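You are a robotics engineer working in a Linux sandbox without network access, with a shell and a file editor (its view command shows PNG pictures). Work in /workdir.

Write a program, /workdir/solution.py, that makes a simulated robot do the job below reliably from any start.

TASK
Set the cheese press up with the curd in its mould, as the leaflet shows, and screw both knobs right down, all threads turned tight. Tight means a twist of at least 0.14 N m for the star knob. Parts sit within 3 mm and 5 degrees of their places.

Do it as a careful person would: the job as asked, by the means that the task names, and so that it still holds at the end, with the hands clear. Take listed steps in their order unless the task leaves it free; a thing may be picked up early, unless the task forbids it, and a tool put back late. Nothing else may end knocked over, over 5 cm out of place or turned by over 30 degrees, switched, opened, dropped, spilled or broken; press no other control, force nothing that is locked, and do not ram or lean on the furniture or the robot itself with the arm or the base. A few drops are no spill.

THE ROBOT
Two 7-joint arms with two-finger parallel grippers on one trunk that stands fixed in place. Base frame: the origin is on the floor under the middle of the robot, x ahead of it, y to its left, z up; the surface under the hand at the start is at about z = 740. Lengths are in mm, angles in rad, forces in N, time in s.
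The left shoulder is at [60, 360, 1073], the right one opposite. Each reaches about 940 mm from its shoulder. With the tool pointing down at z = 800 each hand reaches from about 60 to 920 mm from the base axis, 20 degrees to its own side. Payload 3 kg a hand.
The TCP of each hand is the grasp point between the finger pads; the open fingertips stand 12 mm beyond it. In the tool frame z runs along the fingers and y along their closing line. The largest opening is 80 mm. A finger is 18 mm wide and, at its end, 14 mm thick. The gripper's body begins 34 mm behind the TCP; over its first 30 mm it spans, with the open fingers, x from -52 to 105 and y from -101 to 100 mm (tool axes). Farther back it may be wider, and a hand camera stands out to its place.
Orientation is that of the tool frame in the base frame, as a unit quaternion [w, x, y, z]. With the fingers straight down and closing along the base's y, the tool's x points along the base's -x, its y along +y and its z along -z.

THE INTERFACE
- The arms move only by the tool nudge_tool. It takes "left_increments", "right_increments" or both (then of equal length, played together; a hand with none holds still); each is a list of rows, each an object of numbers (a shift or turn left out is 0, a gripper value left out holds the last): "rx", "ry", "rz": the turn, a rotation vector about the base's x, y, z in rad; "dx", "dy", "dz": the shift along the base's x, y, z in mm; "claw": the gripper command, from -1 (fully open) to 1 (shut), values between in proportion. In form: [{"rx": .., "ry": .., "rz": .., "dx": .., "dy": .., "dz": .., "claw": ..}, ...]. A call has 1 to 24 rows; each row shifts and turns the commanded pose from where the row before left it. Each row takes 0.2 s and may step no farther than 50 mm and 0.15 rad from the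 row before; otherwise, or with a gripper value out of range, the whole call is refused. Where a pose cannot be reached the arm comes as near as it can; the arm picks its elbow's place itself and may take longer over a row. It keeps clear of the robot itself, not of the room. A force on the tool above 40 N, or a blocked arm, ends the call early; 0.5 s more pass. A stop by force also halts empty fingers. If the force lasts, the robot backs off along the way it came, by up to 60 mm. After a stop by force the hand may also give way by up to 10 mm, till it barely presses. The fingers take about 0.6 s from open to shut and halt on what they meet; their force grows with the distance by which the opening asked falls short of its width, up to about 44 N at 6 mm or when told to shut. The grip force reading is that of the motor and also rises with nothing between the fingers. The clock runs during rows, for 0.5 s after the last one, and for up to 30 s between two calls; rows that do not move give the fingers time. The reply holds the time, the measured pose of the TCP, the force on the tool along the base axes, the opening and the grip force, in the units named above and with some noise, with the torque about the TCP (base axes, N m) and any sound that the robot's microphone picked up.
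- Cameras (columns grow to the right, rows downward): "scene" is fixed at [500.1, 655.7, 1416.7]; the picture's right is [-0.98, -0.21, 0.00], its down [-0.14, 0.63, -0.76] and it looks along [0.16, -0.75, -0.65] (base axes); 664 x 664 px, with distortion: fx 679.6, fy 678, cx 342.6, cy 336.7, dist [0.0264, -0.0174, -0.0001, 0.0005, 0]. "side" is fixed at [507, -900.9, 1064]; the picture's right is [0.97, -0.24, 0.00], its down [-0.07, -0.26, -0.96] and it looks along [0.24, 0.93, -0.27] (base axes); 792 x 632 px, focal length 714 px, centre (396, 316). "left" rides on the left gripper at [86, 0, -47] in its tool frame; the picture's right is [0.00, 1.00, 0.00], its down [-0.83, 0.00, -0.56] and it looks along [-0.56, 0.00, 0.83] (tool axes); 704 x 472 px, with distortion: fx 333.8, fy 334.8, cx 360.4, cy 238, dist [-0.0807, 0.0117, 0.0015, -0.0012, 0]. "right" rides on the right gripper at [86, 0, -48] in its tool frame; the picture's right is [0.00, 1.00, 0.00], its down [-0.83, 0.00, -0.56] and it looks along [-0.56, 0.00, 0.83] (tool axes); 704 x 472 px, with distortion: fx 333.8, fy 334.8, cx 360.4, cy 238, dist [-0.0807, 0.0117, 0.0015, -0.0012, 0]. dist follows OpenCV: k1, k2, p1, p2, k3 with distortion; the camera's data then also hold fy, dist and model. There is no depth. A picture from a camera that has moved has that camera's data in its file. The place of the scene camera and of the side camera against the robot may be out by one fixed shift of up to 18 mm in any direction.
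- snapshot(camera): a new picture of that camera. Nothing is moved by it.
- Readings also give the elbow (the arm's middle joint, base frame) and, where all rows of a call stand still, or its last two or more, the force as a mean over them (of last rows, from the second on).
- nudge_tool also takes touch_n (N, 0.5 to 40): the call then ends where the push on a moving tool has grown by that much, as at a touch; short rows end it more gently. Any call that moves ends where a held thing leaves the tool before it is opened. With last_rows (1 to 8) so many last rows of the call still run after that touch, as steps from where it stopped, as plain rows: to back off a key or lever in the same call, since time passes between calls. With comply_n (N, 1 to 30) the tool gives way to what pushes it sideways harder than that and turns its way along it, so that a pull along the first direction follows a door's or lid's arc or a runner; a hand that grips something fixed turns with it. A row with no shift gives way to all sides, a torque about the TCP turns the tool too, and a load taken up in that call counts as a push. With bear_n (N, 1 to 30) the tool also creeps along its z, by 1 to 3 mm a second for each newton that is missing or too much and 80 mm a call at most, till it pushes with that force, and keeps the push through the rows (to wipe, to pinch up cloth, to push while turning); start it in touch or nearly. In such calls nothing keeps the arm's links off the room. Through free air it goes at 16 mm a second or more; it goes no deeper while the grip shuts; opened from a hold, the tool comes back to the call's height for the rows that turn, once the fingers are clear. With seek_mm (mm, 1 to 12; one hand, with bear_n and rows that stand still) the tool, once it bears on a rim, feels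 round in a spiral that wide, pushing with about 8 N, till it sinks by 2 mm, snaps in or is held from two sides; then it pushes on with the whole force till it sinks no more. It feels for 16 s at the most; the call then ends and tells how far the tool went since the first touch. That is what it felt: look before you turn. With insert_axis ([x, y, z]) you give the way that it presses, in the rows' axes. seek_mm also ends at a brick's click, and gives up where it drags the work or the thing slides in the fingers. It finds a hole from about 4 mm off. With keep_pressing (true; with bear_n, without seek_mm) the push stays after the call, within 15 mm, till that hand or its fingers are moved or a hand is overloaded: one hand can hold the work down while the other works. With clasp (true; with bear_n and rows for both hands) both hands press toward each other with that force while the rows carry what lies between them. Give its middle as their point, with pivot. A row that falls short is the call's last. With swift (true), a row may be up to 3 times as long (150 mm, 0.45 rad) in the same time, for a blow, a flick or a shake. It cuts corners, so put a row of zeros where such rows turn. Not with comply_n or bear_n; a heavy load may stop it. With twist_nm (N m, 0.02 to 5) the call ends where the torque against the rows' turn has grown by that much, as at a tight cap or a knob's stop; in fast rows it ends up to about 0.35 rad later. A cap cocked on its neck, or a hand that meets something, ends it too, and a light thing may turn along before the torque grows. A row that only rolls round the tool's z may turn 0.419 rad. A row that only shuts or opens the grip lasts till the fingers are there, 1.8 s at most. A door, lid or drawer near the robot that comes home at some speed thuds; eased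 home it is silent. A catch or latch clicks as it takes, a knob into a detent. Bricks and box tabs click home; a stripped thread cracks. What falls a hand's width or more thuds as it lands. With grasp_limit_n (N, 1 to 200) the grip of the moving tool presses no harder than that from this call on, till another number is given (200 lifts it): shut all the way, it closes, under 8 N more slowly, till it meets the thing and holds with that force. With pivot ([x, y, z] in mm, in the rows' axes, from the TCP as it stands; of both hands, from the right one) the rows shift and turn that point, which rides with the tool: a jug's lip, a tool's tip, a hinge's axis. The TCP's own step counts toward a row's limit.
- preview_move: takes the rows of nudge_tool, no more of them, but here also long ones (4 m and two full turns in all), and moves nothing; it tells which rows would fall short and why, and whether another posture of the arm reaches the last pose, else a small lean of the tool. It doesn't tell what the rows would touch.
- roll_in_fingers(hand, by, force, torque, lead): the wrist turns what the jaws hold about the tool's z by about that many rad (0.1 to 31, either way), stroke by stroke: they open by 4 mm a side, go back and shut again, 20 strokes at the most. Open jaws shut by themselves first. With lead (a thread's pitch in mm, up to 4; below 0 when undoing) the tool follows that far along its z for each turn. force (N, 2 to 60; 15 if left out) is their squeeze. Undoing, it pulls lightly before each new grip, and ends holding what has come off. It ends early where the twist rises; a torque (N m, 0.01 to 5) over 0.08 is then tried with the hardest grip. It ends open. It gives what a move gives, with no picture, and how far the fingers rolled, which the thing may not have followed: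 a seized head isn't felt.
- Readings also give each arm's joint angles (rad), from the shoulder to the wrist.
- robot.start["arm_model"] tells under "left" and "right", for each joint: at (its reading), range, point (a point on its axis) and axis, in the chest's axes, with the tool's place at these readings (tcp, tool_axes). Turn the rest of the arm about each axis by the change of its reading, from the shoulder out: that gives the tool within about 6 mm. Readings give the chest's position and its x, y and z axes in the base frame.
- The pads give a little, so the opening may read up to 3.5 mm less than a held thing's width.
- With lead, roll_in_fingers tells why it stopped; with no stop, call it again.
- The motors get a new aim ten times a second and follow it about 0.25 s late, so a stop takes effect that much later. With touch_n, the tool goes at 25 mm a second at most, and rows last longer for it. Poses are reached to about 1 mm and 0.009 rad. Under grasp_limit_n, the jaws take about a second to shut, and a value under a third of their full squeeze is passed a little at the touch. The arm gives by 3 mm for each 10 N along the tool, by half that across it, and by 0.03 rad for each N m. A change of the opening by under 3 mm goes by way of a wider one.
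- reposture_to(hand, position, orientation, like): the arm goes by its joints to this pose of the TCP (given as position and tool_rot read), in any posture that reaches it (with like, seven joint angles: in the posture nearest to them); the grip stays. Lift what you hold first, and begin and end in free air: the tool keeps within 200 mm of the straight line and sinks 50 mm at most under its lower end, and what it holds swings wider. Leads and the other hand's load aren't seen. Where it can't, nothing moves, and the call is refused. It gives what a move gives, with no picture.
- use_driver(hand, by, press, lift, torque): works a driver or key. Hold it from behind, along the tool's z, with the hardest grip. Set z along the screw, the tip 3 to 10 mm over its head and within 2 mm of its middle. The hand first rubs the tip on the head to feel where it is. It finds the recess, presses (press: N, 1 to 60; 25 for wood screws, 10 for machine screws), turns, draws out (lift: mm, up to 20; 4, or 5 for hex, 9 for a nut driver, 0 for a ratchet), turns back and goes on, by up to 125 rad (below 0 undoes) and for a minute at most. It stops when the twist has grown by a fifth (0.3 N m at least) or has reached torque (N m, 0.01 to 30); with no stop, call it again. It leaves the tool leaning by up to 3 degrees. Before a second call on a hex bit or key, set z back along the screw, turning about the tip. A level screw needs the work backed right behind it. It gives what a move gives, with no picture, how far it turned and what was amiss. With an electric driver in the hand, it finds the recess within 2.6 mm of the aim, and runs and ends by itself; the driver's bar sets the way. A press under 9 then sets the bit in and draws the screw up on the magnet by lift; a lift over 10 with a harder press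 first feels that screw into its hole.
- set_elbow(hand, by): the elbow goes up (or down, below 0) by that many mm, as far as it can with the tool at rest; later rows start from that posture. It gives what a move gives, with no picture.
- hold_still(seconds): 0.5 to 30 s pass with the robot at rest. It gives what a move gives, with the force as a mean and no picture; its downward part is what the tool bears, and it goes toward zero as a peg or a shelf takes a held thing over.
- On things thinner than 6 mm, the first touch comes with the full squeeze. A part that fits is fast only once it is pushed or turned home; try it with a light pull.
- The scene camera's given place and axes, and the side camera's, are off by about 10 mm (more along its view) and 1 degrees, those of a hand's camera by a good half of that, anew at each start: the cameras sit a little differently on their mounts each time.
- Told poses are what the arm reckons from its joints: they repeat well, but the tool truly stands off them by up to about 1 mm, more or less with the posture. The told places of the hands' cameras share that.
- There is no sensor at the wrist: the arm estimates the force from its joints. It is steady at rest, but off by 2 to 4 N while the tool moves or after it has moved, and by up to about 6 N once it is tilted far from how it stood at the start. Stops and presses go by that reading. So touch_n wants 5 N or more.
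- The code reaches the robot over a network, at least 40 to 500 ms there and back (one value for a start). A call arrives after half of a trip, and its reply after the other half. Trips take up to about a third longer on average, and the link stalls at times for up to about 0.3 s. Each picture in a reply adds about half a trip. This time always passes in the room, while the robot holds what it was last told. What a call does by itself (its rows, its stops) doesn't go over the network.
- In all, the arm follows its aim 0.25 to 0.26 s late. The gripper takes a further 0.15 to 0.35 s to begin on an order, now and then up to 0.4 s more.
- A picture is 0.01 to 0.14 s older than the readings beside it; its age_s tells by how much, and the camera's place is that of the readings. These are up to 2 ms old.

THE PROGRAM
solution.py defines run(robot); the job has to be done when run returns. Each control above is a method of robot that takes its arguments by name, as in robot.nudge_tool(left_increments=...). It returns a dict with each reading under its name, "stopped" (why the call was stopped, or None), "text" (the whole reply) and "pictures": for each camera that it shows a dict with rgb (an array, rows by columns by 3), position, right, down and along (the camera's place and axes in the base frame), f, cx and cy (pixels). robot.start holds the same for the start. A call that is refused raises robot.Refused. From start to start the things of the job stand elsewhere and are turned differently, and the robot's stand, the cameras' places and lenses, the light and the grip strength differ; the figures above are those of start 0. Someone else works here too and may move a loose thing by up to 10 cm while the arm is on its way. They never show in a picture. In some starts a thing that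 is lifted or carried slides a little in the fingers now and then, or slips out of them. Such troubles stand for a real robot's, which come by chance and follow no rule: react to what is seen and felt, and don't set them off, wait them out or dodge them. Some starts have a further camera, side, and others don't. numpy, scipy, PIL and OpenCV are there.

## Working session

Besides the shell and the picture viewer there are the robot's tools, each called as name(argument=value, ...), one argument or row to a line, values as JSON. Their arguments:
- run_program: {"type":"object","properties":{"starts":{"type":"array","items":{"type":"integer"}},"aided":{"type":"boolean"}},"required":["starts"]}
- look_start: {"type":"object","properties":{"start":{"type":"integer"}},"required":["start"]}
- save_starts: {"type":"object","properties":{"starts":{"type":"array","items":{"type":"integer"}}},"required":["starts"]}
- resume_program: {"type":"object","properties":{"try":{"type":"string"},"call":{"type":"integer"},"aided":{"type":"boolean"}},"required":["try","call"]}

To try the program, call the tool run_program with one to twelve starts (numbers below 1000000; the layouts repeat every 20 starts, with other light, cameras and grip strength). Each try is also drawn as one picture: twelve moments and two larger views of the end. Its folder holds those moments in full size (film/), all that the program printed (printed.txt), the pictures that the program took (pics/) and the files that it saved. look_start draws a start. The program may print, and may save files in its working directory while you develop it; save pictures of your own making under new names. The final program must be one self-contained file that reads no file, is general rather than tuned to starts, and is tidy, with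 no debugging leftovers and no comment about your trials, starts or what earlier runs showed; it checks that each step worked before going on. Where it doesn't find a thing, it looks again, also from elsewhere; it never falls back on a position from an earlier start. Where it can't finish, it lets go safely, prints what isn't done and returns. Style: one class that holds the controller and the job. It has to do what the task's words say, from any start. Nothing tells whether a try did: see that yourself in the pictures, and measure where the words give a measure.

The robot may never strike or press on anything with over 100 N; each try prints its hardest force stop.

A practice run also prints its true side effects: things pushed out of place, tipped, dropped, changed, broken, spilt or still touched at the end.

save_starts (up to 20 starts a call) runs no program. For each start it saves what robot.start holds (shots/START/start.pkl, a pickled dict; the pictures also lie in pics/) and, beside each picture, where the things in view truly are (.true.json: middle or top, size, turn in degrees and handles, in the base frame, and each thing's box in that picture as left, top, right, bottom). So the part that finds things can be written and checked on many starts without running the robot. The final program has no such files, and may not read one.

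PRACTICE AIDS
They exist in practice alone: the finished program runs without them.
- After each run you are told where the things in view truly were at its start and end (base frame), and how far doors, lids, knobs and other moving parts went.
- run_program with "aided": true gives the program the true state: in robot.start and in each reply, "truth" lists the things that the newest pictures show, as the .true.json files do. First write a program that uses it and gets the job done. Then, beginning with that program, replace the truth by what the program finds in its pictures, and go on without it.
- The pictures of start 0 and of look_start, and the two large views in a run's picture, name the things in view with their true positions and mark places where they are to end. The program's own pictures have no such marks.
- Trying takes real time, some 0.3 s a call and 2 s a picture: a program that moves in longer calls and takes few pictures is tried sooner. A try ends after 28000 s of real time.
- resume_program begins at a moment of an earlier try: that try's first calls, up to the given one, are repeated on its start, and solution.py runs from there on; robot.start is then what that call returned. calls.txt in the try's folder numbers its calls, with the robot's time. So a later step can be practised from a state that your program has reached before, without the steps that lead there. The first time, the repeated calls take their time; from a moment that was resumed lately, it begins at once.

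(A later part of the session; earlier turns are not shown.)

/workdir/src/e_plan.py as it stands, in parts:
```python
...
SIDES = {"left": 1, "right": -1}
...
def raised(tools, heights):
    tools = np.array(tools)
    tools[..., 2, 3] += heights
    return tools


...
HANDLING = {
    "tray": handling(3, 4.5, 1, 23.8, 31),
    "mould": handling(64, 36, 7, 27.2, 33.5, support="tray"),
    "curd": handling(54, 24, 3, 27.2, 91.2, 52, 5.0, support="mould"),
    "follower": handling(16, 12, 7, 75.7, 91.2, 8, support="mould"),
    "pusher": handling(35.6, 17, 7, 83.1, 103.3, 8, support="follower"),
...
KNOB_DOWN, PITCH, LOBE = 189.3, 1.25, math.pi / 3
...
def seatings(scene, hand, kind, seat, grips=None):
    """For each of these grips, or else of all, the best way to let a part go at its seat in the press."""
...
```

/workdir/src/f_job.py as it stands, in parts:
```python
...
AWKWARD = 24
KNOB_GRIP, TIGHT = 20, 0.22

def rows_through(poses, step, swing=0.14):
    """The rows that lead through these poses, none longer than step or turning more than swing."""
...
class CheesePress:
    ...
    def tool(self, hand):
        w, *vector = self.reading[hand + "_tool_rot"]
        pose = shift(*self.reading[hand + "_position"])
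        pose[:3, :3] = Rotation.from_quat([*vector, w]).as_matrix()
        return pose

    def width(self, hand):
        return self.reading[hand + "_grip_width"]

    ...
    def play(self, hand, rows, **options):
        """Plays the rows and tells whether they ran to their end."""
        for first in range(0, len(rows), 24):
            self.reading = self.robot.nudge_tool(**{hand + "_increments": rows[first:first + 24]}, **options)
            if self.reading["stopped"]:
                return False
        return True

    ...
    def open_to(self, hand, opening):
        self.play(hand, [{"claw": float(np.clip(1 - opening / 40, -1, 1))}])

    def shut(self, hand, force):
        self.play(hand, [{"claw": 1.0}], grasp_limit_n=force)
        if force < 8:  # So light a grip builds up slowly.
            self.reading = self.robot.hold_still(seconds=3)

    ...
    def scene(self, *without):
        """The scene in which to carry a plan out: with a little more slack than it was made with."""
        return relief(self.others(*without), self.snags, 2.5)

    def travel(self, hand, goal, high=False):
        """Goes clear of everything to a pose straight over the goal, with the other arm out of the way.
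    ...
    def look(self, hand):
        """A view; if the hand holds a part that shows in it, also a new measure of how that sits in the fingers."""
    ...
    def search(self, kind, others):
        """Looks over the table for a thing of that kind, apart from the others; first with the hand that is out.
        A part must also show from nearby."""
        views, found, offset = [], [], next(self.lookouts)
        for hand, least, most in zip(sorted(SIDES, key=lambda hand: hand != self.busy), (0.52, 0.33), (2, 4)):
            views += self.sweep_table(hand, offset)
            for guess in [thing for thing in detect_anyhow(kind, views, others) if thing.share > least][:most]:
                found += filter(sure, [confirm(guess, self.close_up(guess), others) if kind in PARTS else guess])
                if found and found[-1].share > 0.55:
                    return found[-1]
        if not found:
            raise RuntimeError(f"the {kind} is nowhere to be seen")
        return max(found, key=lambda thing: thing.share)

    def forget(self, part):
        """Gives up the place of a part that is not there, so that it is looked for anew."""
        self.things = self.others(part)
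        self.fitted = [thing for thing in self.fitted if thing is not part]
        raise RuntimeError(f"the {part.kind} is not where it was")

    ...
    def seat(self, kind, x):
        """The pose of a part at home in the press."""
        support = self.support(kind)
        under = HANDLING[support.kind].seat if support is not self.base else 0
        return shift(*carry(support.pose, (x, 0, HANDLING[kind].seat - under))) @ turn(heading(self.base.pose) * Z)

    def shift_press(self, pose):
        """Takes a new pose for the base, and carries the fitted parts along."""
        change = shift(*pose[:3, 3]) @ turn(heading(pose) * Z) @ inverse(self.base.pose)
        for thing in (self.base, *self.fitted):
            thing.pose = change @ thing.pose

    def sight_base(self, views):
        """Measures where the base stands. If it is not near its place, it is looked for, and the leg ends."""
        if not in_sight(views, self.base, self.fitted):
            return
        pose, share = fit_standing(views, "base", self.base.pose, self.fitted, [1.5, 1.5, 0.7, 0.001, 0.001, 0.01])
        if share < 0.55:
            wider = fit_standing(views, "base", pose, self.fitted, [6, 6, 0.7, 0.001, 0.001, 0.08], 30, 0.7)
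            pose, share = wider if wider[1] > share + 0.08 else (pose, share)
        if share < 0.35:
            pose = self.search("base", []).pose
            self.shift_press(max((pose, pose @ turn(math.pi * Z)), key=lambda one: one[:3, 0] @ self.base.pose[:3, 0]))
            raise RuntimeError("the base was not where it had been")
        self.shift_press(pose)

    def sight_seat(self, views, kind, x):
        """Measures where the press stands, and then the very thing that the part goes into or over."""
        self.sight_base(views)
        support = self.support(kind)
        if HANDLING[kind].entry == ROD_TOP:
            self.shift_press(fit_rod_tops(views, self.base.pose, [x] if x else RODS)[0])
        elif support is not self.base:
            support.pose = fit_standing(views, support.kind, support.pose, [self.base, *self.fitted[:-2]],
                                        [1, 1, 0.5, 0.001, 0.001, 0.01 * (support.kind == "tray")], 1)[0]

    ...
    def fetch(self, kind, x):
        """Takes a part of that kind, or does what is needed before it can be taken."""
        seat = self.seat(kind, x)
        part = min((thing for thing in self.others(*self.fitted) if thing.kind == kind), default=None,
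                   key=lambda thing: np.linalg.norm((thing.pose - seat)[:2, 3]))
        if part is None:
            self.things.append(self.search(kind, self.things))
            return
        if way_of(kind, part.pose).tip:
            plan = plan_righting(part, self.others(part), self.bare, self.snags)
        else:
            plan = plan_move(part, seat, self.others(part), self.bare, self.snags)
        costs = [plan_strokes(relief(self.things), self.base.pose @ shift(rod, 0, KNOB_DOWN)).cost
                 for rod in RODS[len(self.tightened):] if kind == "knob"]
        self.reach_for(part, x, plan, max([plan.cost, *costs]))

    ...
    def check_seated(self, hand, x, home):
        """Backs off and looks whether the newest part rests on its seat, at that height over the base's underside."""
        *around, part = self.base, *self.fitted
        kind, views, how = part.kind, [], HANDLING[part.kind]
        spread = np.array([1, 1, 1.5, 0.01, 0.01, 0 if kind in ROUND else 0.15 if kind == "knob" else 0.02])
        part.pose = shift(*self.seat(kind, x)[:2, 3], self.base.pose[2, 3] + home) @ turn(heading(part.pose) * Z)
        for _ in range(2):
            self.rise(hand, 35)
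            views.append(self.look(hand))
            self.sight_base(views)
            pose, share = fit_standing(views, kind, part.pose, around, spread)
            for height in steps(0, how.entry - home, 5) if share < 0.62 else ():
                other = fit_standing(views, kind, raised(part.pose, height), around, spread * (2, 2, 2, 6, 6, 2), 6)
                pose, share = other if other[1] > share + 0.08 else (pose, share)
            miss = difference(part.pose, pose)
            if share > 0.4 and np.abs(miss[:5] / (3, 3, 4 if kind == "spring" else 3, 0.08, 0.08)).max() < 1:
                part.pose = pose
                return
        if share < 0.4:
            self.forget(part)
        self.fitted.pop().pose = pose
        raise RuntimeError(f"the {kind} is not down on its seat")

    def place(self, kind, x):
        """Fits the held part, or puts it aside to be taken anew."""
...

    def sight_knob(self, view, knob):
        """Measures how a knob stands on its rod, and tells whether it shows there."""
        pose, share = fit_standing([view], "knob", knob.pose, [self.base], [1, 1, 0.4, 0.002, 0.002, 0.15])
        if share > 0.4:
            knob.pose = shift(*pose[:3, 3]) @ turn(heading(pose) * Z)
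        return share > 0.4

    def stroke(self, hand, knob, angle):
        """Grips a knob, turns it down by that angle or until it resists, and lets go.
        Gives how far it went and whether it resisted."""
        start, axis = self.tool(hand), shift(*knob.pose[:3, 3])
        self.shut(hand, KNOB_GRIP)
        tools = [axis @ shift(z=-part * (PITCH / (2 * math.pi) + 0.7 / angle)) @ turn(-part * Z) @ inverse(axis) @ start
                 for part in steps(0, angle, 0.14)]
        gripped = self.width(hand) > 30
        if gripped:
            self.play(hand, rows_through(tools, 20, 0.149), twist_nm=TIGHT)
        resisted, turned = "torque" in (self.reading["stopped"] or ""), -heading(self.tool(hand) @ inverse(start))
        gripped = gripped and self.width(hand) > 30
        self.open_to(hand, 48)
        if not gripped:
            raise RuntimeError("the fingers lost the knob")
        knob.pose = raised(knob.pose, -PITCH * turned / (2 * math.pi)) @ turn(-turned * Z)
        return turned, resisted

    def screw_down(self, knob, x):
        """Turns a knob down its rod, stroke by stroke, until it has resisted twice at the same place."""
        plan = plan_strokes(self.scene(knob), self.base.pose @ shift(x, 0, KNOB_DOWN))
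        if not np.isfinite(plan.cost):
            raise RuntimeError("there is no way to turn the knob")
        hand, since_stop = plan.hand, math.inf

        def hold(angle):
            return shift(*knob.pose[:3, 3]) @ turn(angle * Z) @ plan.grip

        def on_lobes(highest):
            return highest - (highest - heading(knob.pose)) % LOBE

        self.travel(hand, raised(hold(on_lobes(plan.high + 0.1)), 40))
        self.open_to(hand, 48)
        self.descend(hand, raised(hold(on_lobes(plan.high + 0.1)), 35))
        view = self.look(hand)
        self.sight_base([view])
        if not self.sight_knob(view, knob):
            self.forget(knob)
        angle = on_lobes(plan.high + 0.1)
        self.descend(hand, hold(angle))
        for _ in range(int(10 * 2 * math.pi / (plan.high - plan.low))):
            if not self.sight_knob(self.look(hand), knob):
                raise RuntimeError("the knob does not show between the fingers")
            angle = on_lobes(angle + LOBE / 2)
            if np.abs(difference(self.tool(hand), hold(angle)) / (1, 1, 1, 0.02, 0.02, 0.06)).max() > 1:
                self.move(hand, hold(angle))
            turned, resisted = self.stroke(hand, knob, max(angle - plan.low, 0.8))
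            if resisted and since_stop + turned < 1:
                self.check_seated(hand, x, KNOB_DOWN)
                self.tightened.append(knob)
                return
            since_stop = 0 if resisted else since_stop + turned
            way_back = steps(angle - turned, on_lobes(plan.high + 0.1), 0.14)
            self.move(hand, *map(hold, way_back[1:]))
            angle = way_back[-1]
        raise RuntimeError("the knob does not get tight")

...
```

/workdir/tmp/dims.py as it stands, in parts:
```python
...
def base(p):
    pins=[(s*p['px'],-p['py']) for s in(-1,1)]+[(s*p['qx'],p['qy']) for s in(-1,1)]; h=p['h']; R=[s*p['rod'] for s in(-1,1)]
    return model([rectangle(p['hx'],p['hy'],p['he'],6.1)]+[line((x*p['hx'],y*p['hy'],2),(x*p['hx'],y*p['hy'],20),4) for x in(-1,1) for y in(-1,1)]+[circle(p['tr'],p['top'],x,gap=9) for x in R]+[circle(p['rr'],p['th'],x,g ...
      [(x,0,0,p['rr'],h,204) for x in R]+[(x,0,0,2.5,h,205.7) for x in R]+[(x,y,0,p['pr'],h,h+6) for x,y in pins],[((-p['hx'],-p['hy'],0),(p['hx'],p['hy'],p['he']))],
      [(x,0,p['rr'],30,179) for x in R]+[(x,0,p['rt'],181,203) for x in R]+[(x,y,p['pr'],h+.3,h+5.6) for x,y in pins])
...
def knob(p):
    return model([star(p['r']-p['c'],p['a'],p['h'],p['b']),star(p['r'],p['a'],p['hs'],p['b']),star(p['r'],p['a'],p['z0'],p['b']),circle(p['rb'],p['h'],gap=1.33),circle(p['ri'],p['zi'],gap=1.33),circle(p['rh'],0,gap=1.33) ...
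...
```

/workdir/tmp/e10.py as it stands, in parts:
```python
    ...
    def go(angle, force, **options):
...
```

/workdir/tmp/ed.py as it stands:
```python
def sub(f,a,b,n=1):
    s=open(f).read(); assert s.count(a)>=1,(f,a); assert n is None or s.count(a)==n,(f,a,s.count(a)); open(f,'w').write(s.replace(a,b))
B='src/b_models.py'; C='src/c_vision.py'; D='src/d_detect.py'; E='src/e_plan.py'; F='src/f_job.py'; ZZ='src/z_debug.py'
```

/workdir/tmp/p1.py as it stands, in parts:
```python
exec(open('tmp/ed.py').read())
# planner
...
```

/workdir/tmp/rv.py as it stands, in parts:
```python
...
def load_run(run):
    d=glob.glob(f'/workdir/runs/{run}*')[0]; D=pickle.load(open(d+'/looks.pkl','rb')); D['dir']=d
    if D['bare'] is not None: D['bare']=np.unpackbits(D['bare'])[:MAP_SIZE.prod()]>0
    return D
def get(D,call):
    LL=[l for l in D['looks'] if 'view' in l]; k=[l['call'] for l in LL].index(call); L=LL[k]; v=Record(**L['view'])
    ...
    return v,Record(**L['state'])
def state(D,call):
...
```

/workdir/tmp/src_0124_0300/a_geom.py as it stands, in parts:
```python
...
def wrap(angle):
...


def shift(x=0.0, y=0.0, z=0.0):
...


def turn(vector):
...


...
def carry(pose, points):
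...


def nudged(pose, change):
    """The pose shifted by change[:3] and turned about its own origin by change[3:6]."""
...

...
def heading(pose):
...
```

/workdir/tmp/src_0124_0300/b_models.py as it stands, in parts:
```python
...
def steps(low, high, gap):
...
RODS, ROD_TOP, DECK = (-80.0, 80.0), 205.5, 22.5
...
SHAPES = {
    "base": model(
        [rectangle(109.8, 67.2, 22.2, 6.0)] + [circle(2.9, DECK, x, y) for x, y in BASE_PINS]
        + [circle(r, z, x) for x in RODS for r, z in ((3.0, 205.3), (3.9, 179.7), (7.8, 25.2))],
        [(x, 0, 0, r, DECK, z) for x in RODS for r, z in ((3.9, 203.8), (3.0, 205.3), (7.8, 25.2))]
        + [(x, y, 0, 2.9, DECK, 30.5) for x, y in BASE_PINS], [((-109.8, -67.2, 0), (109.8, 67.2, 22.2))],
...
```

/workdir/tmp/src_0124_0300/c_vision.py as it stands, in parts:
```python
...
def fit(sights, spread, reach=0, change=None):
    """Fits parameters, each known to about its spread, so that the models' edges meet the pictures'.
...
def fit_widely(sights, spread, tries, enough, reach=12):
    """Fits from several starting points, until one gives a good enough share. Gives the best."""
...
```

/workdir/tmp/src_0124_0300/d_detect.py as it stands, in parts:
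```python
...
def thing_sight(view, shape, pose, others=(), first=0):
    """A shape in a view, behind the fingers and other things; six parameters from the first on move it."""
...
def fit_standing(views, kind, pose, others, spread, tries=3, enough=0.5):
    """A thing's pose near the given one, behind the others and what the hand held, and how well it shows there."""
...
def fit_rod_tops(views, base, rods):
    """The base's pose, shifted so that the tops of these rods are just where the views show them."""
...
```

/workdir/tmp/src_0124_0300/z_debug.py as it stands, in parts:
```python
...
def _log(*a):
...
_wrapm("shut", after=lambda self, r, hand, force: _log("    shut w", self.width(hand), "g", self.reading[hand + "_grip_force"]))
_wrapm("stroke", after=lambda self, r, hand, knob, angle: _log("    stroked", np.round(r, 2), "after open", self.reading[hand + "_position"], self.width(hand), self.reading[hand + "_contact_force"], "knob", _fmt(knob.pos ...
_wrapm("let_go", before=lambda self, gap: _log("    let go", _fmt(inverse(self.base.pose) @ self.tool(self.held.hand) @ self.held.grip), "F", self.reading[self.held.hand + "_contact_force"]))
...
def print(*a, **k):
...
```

```bash
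cd /workdir; export OMP_NUM_THREADS=1; python3 - <<'E'
exec(open('tmp/ed.py').read())
sub(F,'''KNOB_GRIP, TIGHT = 20, 0.22''','''# The grip on a knob and the twist at which a stroke ends: while running it down, and while tightening it.
# The firm grip only slips over the lobes at well above the twist that counts as tight.
RUNNING, FIRM = Record(grip=20, twist=0.22), Record(grip=30, twist=1.0)''')
s=open(F).read()
a=s.index('    def sight_knob('); b=s.index('    def screw_down(')
s=s[:a]+'''    def sight_knob(self, view, knob):
        """Measures how a knob stands on its rod. Gives how far it is turned back from what was thought,
        or None if it does not show there."""
        pose, share = fit_standing([view], "knob", knob.pose, [self.base], [1, 1, 0.4, 0.002, 0.002, 0.15])
        if share < 0.4:
            return None
        lag, knob.pose = wrap(heading(pose) - heading(knob.pose)), shift(*pose[:3, 3]) @ turn(heading(pose) * Z)
        return lag

    def stroke(self, hand, knob, angle, manner):
        """Grips a knob, turns it down by that angle or until it resists, and lets go.
        Gives how far the hand went and whether it was resisted."""
        start, axis = self.tool(hand), shift(*knob.pose[:3, 3])
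        self.shut(hand, manner.grip)
        tools = [axis @ shift(z=-part * (PITCH / (2 * math.pi) + 0.7 / angle)) @ turn(-part * Z) @ inverse(axis) @ start
                 for part in steps(0, angle, 0.14)]
        gripped = self.width(hand) > 30
        resisted = gripped and not self.play(hand, rows_through(tools, 20, 0.149), twist_nm=manner.twist)
        turned, gripped = -heading(self.tool(hand) @ inverse(start)), self.width(hand) > 30
        self.open_to(hand, 48)
        if not gripped:
            raise RuntimeError("the fingers lost the knob")
        knob.pose = raised(knob.pose, -PITCH * turned / (2 * math.pi)) @ turn(-turned * Z)
        return turned, resisted

'''+s[b:]
open(F,'w').write(s)
sub(F,'''"""Turns a knob down its rod, stroke by stroke, until it has resisted twice at the same place."""''','''"""Turns a knob down its rod, stroke by stroke. The twist that the arm feels is rough, so each sign of
        resistance is followed by a short, firm stroke: the knob is tight once it is seen to stay behind in that."""''')
sub(F,'''hand, since_stop = plan.hand, math.inf''','''hand, manner, resisted = plan.hand, RUNNING, False''')
sub(F,'''        if not self.sight_knob(view, knob):
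            self.forget(knob)''','''        if self.sight_knob(view, knob) is None:
            self.forget(knob)''')
sub(F,'''        for _ in range(int(10 * 2 * math.pi / (plan.high - plan.low))):
            if not self.sight_knob(self.look(hand), knob):
                raise RuntimeError("the knob does not show between the fingers")
''','''        for _ in range(int(12 * 2 * math.pi / (plan.high - plan.low))):
            lag = self.sight_knob(self.look(hand), knob)
            if lag is None:
                raise RuntimeError("the knob does not show between the fingers")
            if manner is FIRM and lag > 0.15 and not resisted:
                self.check_seated(hand, x, KNOB_DOWN)
                self.tightened.append(knob)
                return
            manner = FIRM if resisted or abs(lag) > 0.06 else RUNNING
''')
sub(F,'''self.stroke(hand, knob, max(angle - plan.low, 0.8))
            if resisted and since_stop + turned < 1:
                self.check_seated(hand, x, KNOB_DOWN)
                self.tightened.append(knob)
                return
            since_stop = 0 if resisted else since_stop + turned
''','''self.stroke(hand, knob, 0.4 if manner is FIRM else max(angle - plan.low, 0.8), manner)
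''')
sub(ZZ,'''lambda self, r, hand, knob, angle: _log("    stroked", np.round(r, 2),''','''lambda self, r, hand, knob, angle, manner: _log("    stroked", np.round(r, 2), "grip", manner.grip,''')
E
sed -n '/def screw_down/,/# ---- the job/p' src/f_job.py
cat > tmp/t3.py <<'E'
from rv import *
import re
def rodfit(views,base,rods,mode):
    sights=[]
    for view,x in itertools.product(views,rods):
        sights.append(thing_sight(view,SHAPES['rod top'],base,view.load))
        sights[-1].pose=lambda change,pose=sights[-1].pose,x=x: pose(change)@shift(x)
    if mode==0: change,share=fit(sights,[0.7,0.7,0.5,0,0,0.003*(len(rods)-1)])
    else: change,share=fit_widely(sights,np.array([0.8,0.8,0.5,0,0,0.003*(len(rods)-1)]),mode,0.6,8)
    return nudged(base,change),share
for r in sys.argv[1:]:
    D=load_run(r); L=open(D['dir']+'/log.txt').read().split('\n'); calls=[];kind=None
    for l in L:
        m=re.match(r"\[(\d+)\] == \('([\w ]+)', ([-\d.]+)",l)
        if m: kind,x=m.group(2),float(m.group(3)); calls=[]
        m=re.match(r"\[(\d+)\]\s+fit_standing base n(\d)",l)
        if m: n=int(m.group(2))
        if 'the force on the tool' in l and kind in('knob','collar','spring'): print('   miss')
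        m=re.match(r"\[(\d+)\]\s+fit_rod_tops",l)
        if m and kind in ('knob','collar','spring'):
            calls.append(int(m.group(1))); V=[get(D,c) for c in calls[-n:]]; views=[v for v,_ in V]; S=V[-1][1]
            b=fit_standing(views,'base',S.base.pose,S.fitted,[1.5,1.5,0.7,0.001,0.001,0.01])[0]; b=shift(*b[:3,3])@turn(heading(b)*Z)
            out=[rodfit(views,b,[x],m) for m in (0,1,6)]
            print(r,calls[-1],kind,'n',n,' | '.join(f"{s:.2f} {carry(p,(x,0,205.5)).round(1)}" for p,s in out))
E
python3 tmp/t3.py 018_start90 018_start94
```

```text
    def screw_down(self, knob, x):
        """Turns a knob down its rod, stroke by stroke. The twist that the arm feels is rough, so each sign of
        resistance is followed by a short, firm stroke: the knob is tight once it is seen to stay behind in that."""
        plan = plan_strokes(self.scene(knob), self.base.pose @ shift(x, 0, KNOB_DOWN))
        if not np.isfinite(plan.cost):
            raise RuntimeError("there is no way to turn the knob")
        hand, manner, resisted = plan.hand, RUNNING, False

        def hold(angle):
            return shift(*knob.pose[:3, 3]) @ turn(angle * Z) @ plan.grip

        def on_lobes(highest):
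            return highest - (highest - heading(knob.pose)) % LOBE

        self.travel(hand, raised(hold(on_lobes(plan.high + 0.1)), 40))
        self.open_to(hand, 48)
        self.descend(hand, raised(hold(on_lobes(plan.high + 0.1)), 35))
        view = self.look(hand)
        self.sight_base([view])
        if self.sight_knob(view, knob) is None:
            self.forget(knob)
        angle = on_lobes(plan.high + 0.1)
        self.descend(hand, hold(angle))
        for _ in range(int(12 * 2 * math.pi / (plan.high - plan.low))):
            lag = self.sight_knob(self.look(hand), knob)
            if lag is None:
                raise RuntimeError("the knob does not show between the fingers")
            if manner is FIRM and lag > 0.15 and not resisted:
                self.check_seated(hand, x, KNOB_DOWN)
                self.tightened.append(knob)
                return
            manner = FIRM if resisted or abs(lag) > 0.06 else RUNNING
            angle = on_lobes(angle + LOBE / 2)
            if np.abs(difference(self.tool(hand), hold(angle)) / (1, 1, 1, 0.02, 0.02, 0.06)).max() > 1:
                self.move(hand, hold(angle))
            turned, resisted = self.stroke(hand, knob, 0.4 if manner is FIRM else max(angle - plan.low, 0.8), manner)
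            way_back = steps(angle - turned, on_lobes(plan.high + 0.1), 0.14)
            self.move(hand, *map(hold, way_back[1:]))
            angle = way_back[-1]
        raise RuntimeError("the knob does not get tight")

    # ---- the job
018_start90 276 spring n 1 0.68 [778.  -59.8 945. ] | 0.68 [778.  -59.8 945. ] | 0.68 [778.  -59.8 945. ]
018_start90 279 spring n 2 0.72 [778.4 -59.7 945.8] | 0.72 [778.4 -59.7 945.8] | 0.72 [778.4 -59.7 945.8]
018_start90 309 spring n 1 0.56 [779.4 101.6 947.1] | 0.56 [779.4 101.5 947. ] | 0.56 [779.4 101.5 947. ]
018_start90 312 spring n 2 0.56 [779.5 101.9 947.7] | 0.56 [779.5 101.9 947.7] | 0.56 [779.5 101.9 947.7]
018_start90 378 collar n 1 0.66 [778.6 -59.9 946.3] | 0.66 [778.6 -59.9 946.3] | 0.66 [778.6 -59.9 946.3]
018_start90 381 collar n 2 0.60 [778.4 -59.8 945.9] | 0.60 [778.4 -59.8 945.8] | 0.60 [778.4 -59.8 945.8]
   miss
018_start90 386 collar n 1 0.57 [778.6 -60.  945.9] | 0.57 [778.6 -60.  945.9] | 0.57 [778.6 -60.  945.9]
   miss
018_start90 391 collar n 1 0.55 [778.9 -59.7 946.1] | 0.55 [778.9 -59.7 946.2] | 0.55 [778.9 -59.7 946.2]
   miss
018_start90 396 collar n 1 0.57 [778.8 -59.9 945.7] | 0.57 [778.8 -59.9 945.7] | 0.57 [778.8 -59.9 945.7]
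018_start90 425 collar n 1 0.68 [780.7 100.2 945.7] | 0.67 [780.7 100.2 945.7] | 0.67 [780.7 100.2 945.7]
018_start90 428 collar n 2 0.64 [780.6 100.3 945.5] | 0.64 [780.6 100.3 945.4] | 0.64 [780.6 100.3 945.4]
018_start90 458 knob n 1 0.56 [778.4 -59.7 945.9] | 0.56 [778.4 -59.7 945.8] | 0.56 [778.4 -59.7 945.8]
018_start90 461 knob n 2 0.53 [778.3 -59.8 945.7] | 0.53 [778.3 -59.8 945.7] | 0.53 [778.3 -59.8 945.7]
   miss
018_start90 466 knob n 1 0.46 [778.2 -59.8 945.2] | 0.47 [778.2 -59.8 945.2] | 0.47 [778.2 -59.8 945.2]
018_start90 631 knob n 1 0.54 [780.2  99.3 945.5] | 0.55 [780.2  99.3 945.5] | 0.55 [780.2  99.3 945.5]
018_start90 634 knob n 2 0.38 [781.1  99.9 945. ] | 0.44 [779.1  98.7 945.8] | 0.44 [779.1  98.7 945.8]
   miss
018_start90 639 knob n 1 0.16 [780.2 100.9 945. ] | 0.24 [778.4  99.7 945.7] | 0.24 [778.4  99.7 945.7]
   miss
018_start90 644 knob n 1 0.21 [781.2 100.6 945.3] | 0.30 [778.   98.8 946.1] | 0.30 [778.   98.8 946.1]
   miss
018_start90 649 knob n 1 0.25 [779.3  98.9 945.8] | 0.23 [779.2  99.9 945.8] | 0.23 [779.2  99.9 945.8]
   miss
018_start90 654 knob n 1 0.26 [780.5  99.5 945.4] | 0.35 [779.   98.4 945.5] | 0.46 [778.1  98.1 946. ]
   miss
018_start90 659 knob n 1 0.09 [780.4  98.5 945.4] | 0.23 [779.6 100.1 945.6] | 0.23 [779.6 100.1 945.6]
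   miss
018_start90 664 knob n 1 0.34 [779.2  98.8 945.6] | 0.47 [778.   98.2 946. ] | 0.47 [778.   98.2 946. ]
018_start90 669 knob n 1 0.54 [780.4  99.5 945.8] | 0.54 [780.3  99.4 945.8] | 0.54 [780.3  99.4 945.8]
018_start90 672 knob n 2 0.45 [780.1  99.4 945.5] | 0.45 [780.   99.3 945.6] | 0.45 [780.   99.3 945.6]
018_start94 387 spring n 1 0.67 [830.2 210.8 946.1] | 0.68 [830.2 210.8 946.1] | 0.68 [830.2 210.8 946.1]
018_start94 390 spring n 2 0.68 [830.3 210.8 946.1] | 0.68 [830.3 210.8 946.1] | 0.68 [830.3 210.8 946.1]
018_start94 421 spring n 1 0.64 [671.3 229.  946.3] | 0.64 [671.3 229.  946.3] | 0.64 [671.3 229.  946.3]
018_start94 424 spring n 2 0.60 [671.5 229.2 947.2] | 0.60 [671.5 229.2 947.3] | 0.60 [671.5 229.2 947.3]
018_start94 496 collar n 1 0.83 [830.3 210.8 946.1] | 0.83 [830.3 210.8 946.2] | 0.83 [830.3 210.8 946.2]
018_start94 499 collar n 2 0.70 [830.4 210.9 946.6] | 0.70 [830.4 210.9 946.6] | 0.70 [830.4 210.9 946.6]
018_start94 529 collar n 1 0.58 [671.4 228.8 945.7] | 0.58 [671.4 228.8 945.7] | 0.58 [671.4 228.8 945.7]
018_start94 532 collar n 2 0.56 [671.7 229.1 946.3] | 0.56 [671.6 229.1 946.3] | 0.56 [671.6 229.1 946.3]
018_start94 565 knob n 1 0.58 [830.  210.9 946.3] | 0.58 [830.  210.9 946.3] | 0.58 [830.  210.9 946.3]
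018_start94 568 knob n 2 0.54 [829.7 211.  945.6] | 0.54 [829.7 211.  945.7] | 0.54 [829.7 211.  945.7]
   miss
018_start94 754 knob n 1 0.55 [670.8 227.9 946. ] | 0.56 [670.7 227.9 945.9] | 0.56 [670.7 227.9 945.9]
018_start94 757 knob n 2 0.48 [671.  228.  945.8] | 0.49 [670.9 227.8 945.5] | 0.49 [670.9 227.8 945.5]
   miss
018_start94 762 knob n 1 0.37 [670.1 227.9 946.2] | 0.38 [670.2 227.8 946.2] | 0.38 [670.2 227.8 946.2]
   miss
018_start94 767 knob n 1 0.15 [672.7 231.  946.2] | 0.34 [671.2 228.  946.3] | 0.34 [671.2 228.  946.3]
   miss
018_start94 772 knob n 1 0.21 [671.8 230.3 946.2] | 0.15 [672.  230.5 946.2] | 0.23 [673.4 228.6 946.2]
   miss
```

```bash
cd /workdir; export OMP_NUM_THREADS=1; awk -F'[][]' '$2>=398 && $2<=440' runs/018_start87/log.txt | cut -c1-160 | head -70; python3 tmp/rv.py 018_start87 407r 407 410r 410
```

```text
[400]     fit_held spring 0.69 [ 0.03 -0.03  0.04][0.  0.1 0. ]
[400]     fit_standing base n2 0.80 [-0.68 -0.37 -0.32][-0.1  0.1  0. ]
[400]     fit_rod_tops 0.72 [0.74 0.39 0.42][-0. -0.  0.]
[403]     let go [ 80.5   0.1 147.4] h-80.0 t0.4 F [-0.6, -1.7, -0.9]
[404]   check_seated
[407]     fit_standing base n1 0.74 [-0.7  -0.33 -0.18][-0.1  0.   0.1]
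[407]     fit_standing spring n1 0.71 [1.65 0.29 4.72][-0.5  1.5 -0. ]
[410]     fit_standing base n2 0.76 [-0.12 -0.11 -0.03][-0.1  0.1  0. ]
[410]     fit_standing spring n2 0.70 [1.63 0.28 5.08][-0.7  1.9 -0. ]
[410] PRINT Setback: the spring is not down on its seat
[410] == ('spring', 80.0) held=False t=893.0 cpu=137
[410]     plan_move spring right cost 9.3 lean 42 open 35.6 spot None
[416]     settle spring n1 [805.5 -28.2 884.5] h-162.2 t1.9 0.61 0.36
[416]     fit_standing spring n1 0.61 [ 0. -0.  0.][-0.  0.  0.]
[419]     settle spring n2 [805.7 -28.3 884.6] h-162.1 t3.1 0.58 0.40
[419]     fit_standing spring n1 0.62 [ 0. -0. -0.][ 0.  0. -0.]
[421]     shut w 14.8 g 44.1
[424]     fit_held spring 0.45 [ 0.81 -0.15  1.12][0.2 0.3 0.2]
[424] == ('spring', 80.0) held=True t=916.1 cpu=139
[425]   insert
[430]     fit_held spring 0.57 [-6.62  0.02  4.89][0.  3.3 0.1]
[430]     fit_standing base n1 0.73 [0.06 0.21 0.21][-0.   0.1  0. ]
[430]     fit_rod_tops 0.62 [0.65 0.26 0.  ][0. 0. 0.]
[433]     fit_held spring 0.56 [ 0.05 -0.05 -0.19][ 0.  -0.1  0. ]
[433]     fit_standing base n2 0.77 [-0.58 -0.25  0.09][-0.1  0.1 -0. ]
[433]     fit_rod_tops 0.67 [ 0.57  0.24 -0.39][0. 0. 0.]
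[436]     let go [ 79.4  -0.3 140.7] h49.8 t0.3 F [-1.6, -1.9, -2.3]
[437]   check_seated
[440]     fit_standing base n1 0.77 [-0.41 -0.16  0.4 ][-0.1  0.1  0.1]
[440]     fit_standing spring n1 0.65 [-0.3   0.78  1.45][ 0.  -0.3 -0. ]
[440] == ('red bar', 0) held=False t=954.4 cpu=142
[440]     plan_move red bar right cost 5.8 lean -0 open 54 spot [610. -20. 740.] h30.0 t0.0
```

View /workdir/tmp/m1.png

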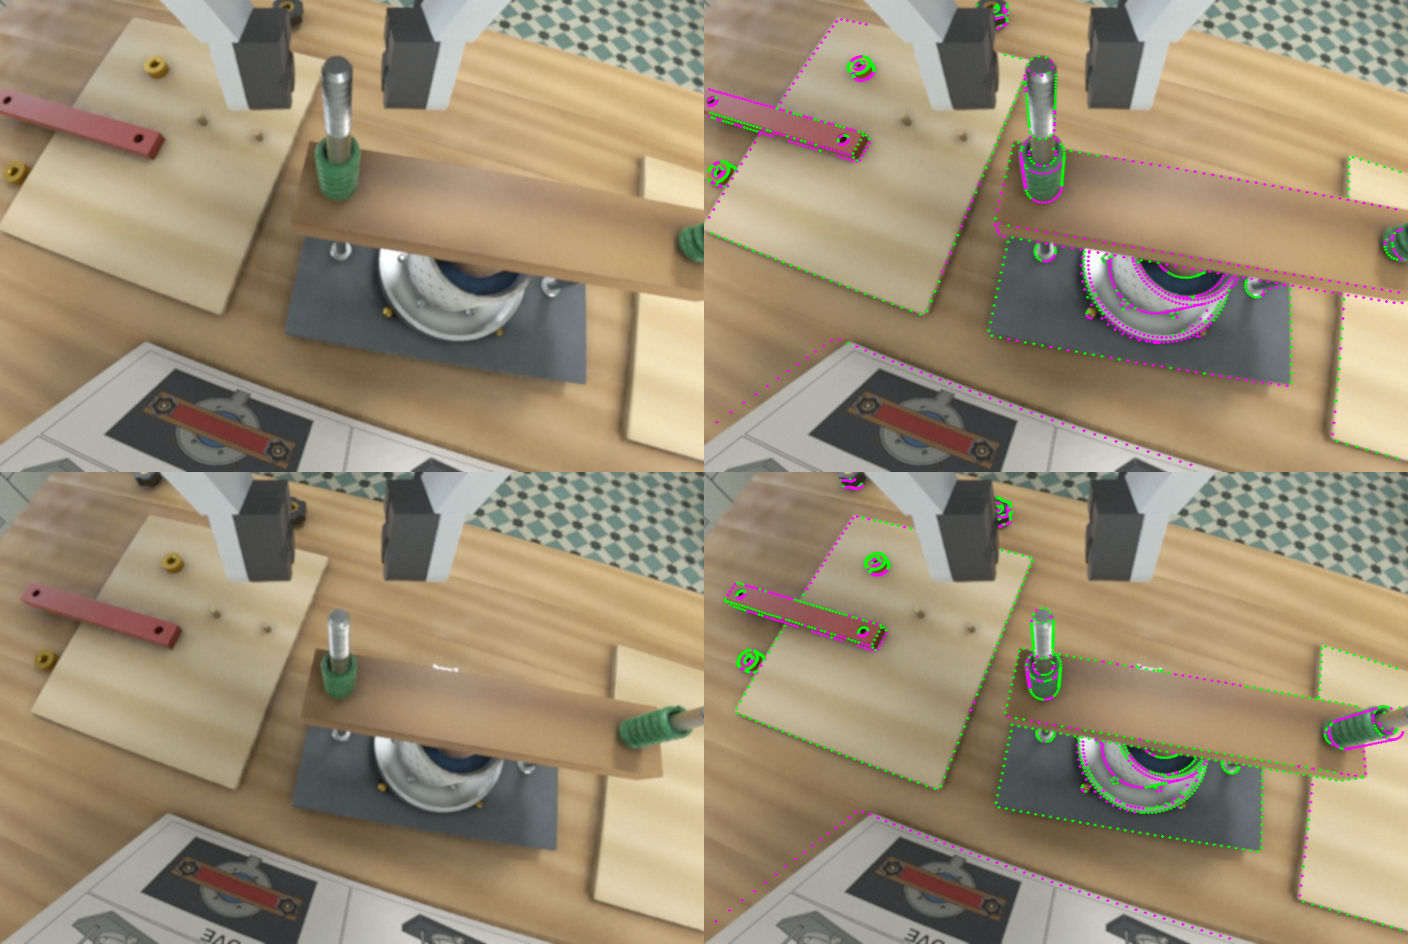

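```bash
cd /workdir; export OMP_NUM_THREADS=1; cat > tmp/t4.py <<'E'
from rv import *
for r in sys.argv[1:]:
    D=load_run(r); S=state(D,99999); inv=inverse(S.base.pose)
    print(r,' '.join(f"{t.kind[:3]}{(inv@t.pose)[:2,3].round(1)}" for t in S.fitted[:6]))
E
python3 tmp/t4.py 018_start{80,85,87,88,90,93,94,95,97}; grep "let go\| tow$\|plan_tow\|== " runs/018_start97/log.txt | sed -n 1,42p | cut -c1-130
```

```text
018_start80 tra[ 0.3 -0.5] mou[ 0.4 -0.1] cur[0.4 0.1] fol[ 1.7 -0.1] pus[2.7 0.7] oak[0.6 0.4]
018_start85 tra[0.6 0.6] mou[1.  0.8] cur[0.7 1.3] fol[-0.4  0.4] pus[-0.7  0.6] oak[0.7 0. ]
018_start87 tra[-0.1  0. ] mou[-0.8  0.1] cur[-1.3 -0.8] fol[-0.7 -0.6] pus[-1.1 -1.4] oak[-0.1 -0.3]
018_start88 tra[-0.1 -0.3] mou[-0.4 -0.2] cur[-0.9 -0.3] fol[-1.3  0.8] pus[-2.2  1.9] oak[-0.  0.]
018_start90 tra[-0.3  0.1] mou[ 0.  -0.5] cur[ 0.4 -0.8] fol[0.3 0.2] pus[1.2 0.1] oak[-0.7 -0.3]
018_start93 tra[-0.3 -0.2] mou[-0.2 -0.4] cur[-0.7 -1.4] fol[-0.6  0.1] pus[-1.5  0. ] oak[ 0.9 -0.9]
018_start94 tra[-0.2  0.3] mou[-0.8 -0.3] cur[0.6 0.5] fol[ 0.3 -0.2] pus[ 1.7 -0.2] oak[ 0.3 -0.1]
018_start95 tra[-0.  -0.2] mou[-0.4 -0.4] cur[-1.3 -0.4] fol[-1.5 -0.3] pus[-2.3 -0.3] oak[-0.8 -0.3]
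018_start97 tra[ 0.7 -0.4] mou[1. 0.] cur[0.6 0.1] fol[ 1.4 -0.9] pus[ 1.4 -0.7] oak[0.2 1. ]
[0] == ('tray', 0) held=False t=0.0 cpu=0
[37] == ('tray', 0) held=False t=51.4 cpu=42
[51] == ('tray', 0) held=True t=106.2 cpu=44
[60]     let go [418.3 -54.   -1.2] h-82.4 t0.0 F [-0.8, -0.4, 1.7]
[62] == ('tray', 0) held=False t=131.6 cpu=46
[79] == ('tray', 0) held=True t=162.3 cpu=51
[88]     let go [-240.6  -24.9    8.4] h27.6 t0.1 F [2.6, 0.9, -0.1]
[90] == ('tray', 0) held=False t=190.5 cpu=53
[104] == ('tray', 0) held=True t=210.3 cpu=58
[117]     let go [ 0.3  0.1 23.8] h0.1 t0.4 F [2.0, -0.3, 0.6]
[121] == ('mould', 0) held=False t=248.1 cpu=68
[137] == ('mould', 0) held=True t=277.7 cpu=73
[145]     let go [ -28.5 -193.6   -0.7] h-122.2 t0.2 F [1.4, 0.2, -0.4]
[147] == ('mould', 0) held=False t=302.1 cpu=74
[167] == ('mould', 0) held=True t=339.1 cpu=76
[180]     let go [ 0.7 -0.3 27.6] h-40.1 t0.4 F [-1.1, -0.8, -1.5]
[184] == ('curd', 0) held=False t=368.6 cpu=81
[202] == ('curd', 0) held=True t=406.0 cpu=83
[214]     let go [ 1.   0.2 68.3] h99.9 t0.4 F [2.2, 0.1, -1.4]
[218] == ('follower', 0) held=False t=433.6 cpu=85
[236] == ('follower', 0) held=True t=469.3 cpu=87
[250]     let go [ 1.3 -0.4 80.6] h-9.9 t0.3 F [-0.3, 0.1, -0.2]
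[254] == ('pusher', 0) held=False t=496.3 cpu=89
[254]     plan_tow left -80.0 cost 0.1 [-119.18  -11.96    0.  ][ 0.  -0.  46.1]
[254]   tow
[272] == ('pusher', 0) held=False t=543.7 cpu=94
[287] == ('pusher', 0) held=True t=571.9 cpu=96
[295]     let go [-117.5  166.1    8.4] h-127.9 t0.4 F [1.6, 0.2, 2.8]
[297] == ('pusher', 0) held=False t=595.0 cpu=96
[311] == ('pusher', 0) held=True t=614.1 cpu=97
[322]     let go [ 2.1 -1.3 85.5] h-169.9 t0.4 F [2.0, 0.4, 0.7]
[326] == ('oak bar', 0) held=False t=635.8 cpu=98
[344] == ('oak bar', 0) held=True t=669.8 cpu=99
[360]     let go [  0.3   0.2 167.5] h-179.8 t0.3 F [1.8, 0.0, -0.2]
[364] == ('spring', -80.0) held=False t=704.6 cpu=101
[379] == ('spring', -80.0) held=True t=727.0 cpu=102
[390]     let go [-79.8  -0.1 150.3] h89.8 t0.3 F [-4.6, -5.0, 2.8]
[394] == ('spring', 80.0) held=False t=753.9 cpu=104
[408] == ('spring', 80.0) held=True t=775.5 cpu=107
[419]     let go [ 80.9  -0.3 149.4] h90.0 t0.5 F [-0.7, -1.1, 0.2]
[423] == ('red bar', 0) held=False t=803.0 cpu=109
[437] == ('red bar', 0) held=True t=823.3 cpu=111
```

```bash
cd /workdir; export OMP_NUM_THREADS=1; python3 - <<'E'
exec(open('tmp/ed.py').read())
sub(F,'''            if share > 0.4 and np.abs(miss[:5] / (3, 3, 4 if kind == "spring" else 3, 0.08, 0.08)).max() < 1:
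                part.pose = pose
                return
''','''            if share > 0.4 and np.abs(miss[:5] / (leeway, leeway, leeway, 0.08, 0.08)).max() < 1:
                part.pose = pose if leeway < 5 else part.pose
                return
''')
sub(F,'''        kind, views, how = part.kind, [], HANDLING[part.kind]
''','''        kind, views, how = part.kind, [], HANDLING[part.kind]
        leeway = 8 if kind in ("curd", "spring") else 3.5  # These show poorly; the part on top of them tells more.
''')
sub(F,'''        self.sight_base(views)
        support = self.support(kind)
        if HANDLING[kind].entry == ROD_TOP:
            self.shift_press(fit_rod_tops(views, self.base.pose, [x] if x else RODS)[0])
''','''        support, before = self.support(kind), self.base.pose
        self.sight_base(views)
        if HANDLING[kind].entry == ROD_TOP:
            starts = [pose for pose in (self.base.pose, before) if np.linalg.norm((pose - self.base.pose)[:3, 3]) < 2.5]
            fits = [fit_rod_tops(views, pose, [x] if x else RODS) for pose in starts]
            self.shift_press(max(fits, key=lambda entry: entry[1])[0])
''')
sub(F,'''        """Looks over the table for a thing of that kind, apart from the others; first with the hand that is out.
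        A part must also show from nearby."""''','''        """Looks over the table for a thing of that kind, apart from the others; first with the hand that is out.
        A part must also show from nearby. Gives None if there is none."""''')
sub(F,'''        if not found:
            raise RuntimeError(f"the {kind} is nowhere to be seen")
        return max(found, key=lambda thing: thing.share)
''','''        return max(found, key=lambda thing: thing.share, default=None)

    def find(self, kind, x):
        """Looks for a missing part: over the table and, failing that, on its seat."""
        if part := self.search(kind, self.things):
            self.things.append(part)
            return
        part = Record(kind=kind, pose=self.seat(kind, x))
        ways = {hand: seatings(self.scene(), hand, kind, part.pose) for hand in SIDES}
        hand = min(SIDES, key=lambda hand: ways[hand].costs.min())
        self.travel(hand, ways[hand].tools[ways[hand].costs.argmin()])
        self.things.append(part)
        self.fitted.append(part)
        self.check_seated(hand, x, HANDLING[kind].seat)
''')
sub(F,'''            pose = self.search("base", []).pose
            self.shift_press(max((pose, pose @ turn(math.pi * Z)), key=lambda one: one[:3, 0] @ self.base.pose[:3, 0]))
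            raise''','''            if found := self.search("base", []):
                self.shift_press(found.pose @ turn(math.pi * (found.pose[:3, 0] @ self.base.pose[:3, 0] < 0) * Z))
            raise''')
sub(F,'''            self.things.append(self.search(kind, self.things))
''','''            self.find(kind, x)
''')
E
sed -n '/def check_seated/,/def place/p' src/f_job.py; awk -F'[][]' '$2>=37 && $2<=100' runs/018_start88/log.txt | grep -v "settle\|sure" | cut -c1-170 | tail -32
```

```text
    def check_seated(self, hand, x, home):
        """Backs off and looks whether the newest part rests on its seat, at that height over the base's underside."""
        *around, part = self.base, *self.fitted
        kind, views, how = part.kind, [], HANDLING[part.kind]
        leeway = 8 if kind in ("curd", "spring") else 3.5  # These show poorly; the part on top of them tells more.
        spread = np.array([1, 1, 1.5, 0.01, 0.01, 0 if kind in ROUND else 0.15 if kind == "knob" else 0.02])
        part.pose = shift(*self.seat(kind, x)[:2, 3], self.base.pose[2, 3] + home) @ turn(heading(part.pose) * Z)
        for _ in range(2):
            self.rise(hand, 35)
            views.append(self.look(hand))
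            self.sight_base(views)
            pose, share = fit_standing(views, kind, part.pose, around, spread)
            for height in steps(0, how.entry - home, 5) if share < 0.62 else ():
                other = fit_standing(views, kind, raised(part.pose, height), around, spread * (2, 2, 2, 6, 6, 2), 6)
                pose, share = other if other[1] > share + 0.08 else (pose, share)
            miss = difference(part.pose, pose)
            if share > 0.4 and np.abs(miss[:5] / (leeway, leeway, leeway, 0.08, 0.08)).max() < 1:
                part.pose = pose if leeway < 5 else part.pose
                return
        if share < 0.4:
            self.forget(part)
        self.fitted.pop().pose = pose
        raise RuntimeError(f"the {kind} is not down on its seat")

    def place(self, kind, x):
[37]     spring [864.6 -92.3 740. ] h0.0 t0.0 0.61 0.38
[37]     red bar [ 772.9 -262.5  748.4] h87.5 t0.4 0.69 0.47
[37]     collar [ 693.7 -418.8  740.2] h0.0 t0.1 0.71 0.27
[37]     collar [ 650.8 -252.5  748.2] h-0.0 t0.1 0.57 0.27
[37]     knob [ 626.  -319.4  747.9] h-19.5 t0.0 0.60 0.34
[37]     knob [ 572.2 -204.5  739.8] h-34.5 t0.1 0.60 0.33
[37]     left [-10.53  -0.34   8.62][-0.1 -0.3  0.6]
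[37]     right [ 6.79 -3.35 -3.75][ 0.2 -0.2 -0.6]
[37] == ('tray', 0) held=False t=55.4 cpu=59
[37]   gather
[37]     plan_clearing None
[37]     plan_tow right -80.0 cost 0.0 [-112.11    2.88    0.3 ][  0.    0.  -43.9]
[37]   tow
[43]     fit_standing base n1 0.79 [-0.26  0.82 -0.22][0. 0. 0.]
[43]     fit_rod_tops 0.70 [-0.09  0.04 -0.03][-0. -0. -0.]
[45]     shut w 7.5 g 23.7
[49]   short right [ -5.    1.5 -13.4][ 0.   1.2 -0.1] goal [ 558.6  -52.5 1001.1] stretch [510.41] roll [0.25] q [0.384, 0.194, 0.183, 2.049, -0.049, 0.895, 0.279]
[51]     fit_standing base n1 0.20 [-0.53 -0.1  -0.95][ 0.  -0.  -0.7]
[51]     fit_standing base n1 0.21 [-1.22  1.65 -0.29][ 0.  -0.   1.6]
[51]   search base
[68]     detect_anyhow base n4 [637.3 -77.4 742.5] h-11.5 t0.4 0.53 0.73
[86]     detect_anyhow base n8 [637.7 -77.5 744. ] h-11.6 t1.0 0.55 0.75
[86] PRINT Setback: the base was not where it had been
[86] == ('tray', 0) held=False t=171.6 cpu=80
[86]   gather
[86]     plan_clearing None
[86]     plan_tow right 80.0 cost 0.0 [ 3.99 62.7   0.  ][ 0.  -0.  26.9]
[86]   tow
[95]     fit_standing base n1 0.51 [ 0.59 -0.04 -0.65][0.1 0.1 0.6]
[95]     fit_standing base n1 0.52 [-0.03  0.05 -0.15][0.  0.1 0. ]
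[95]     fit_rod_tops 0.27 [ 0.36 -0.15  0.07][-0.  0. -0.]
[97]     shut w 7.8 g 23.9
```

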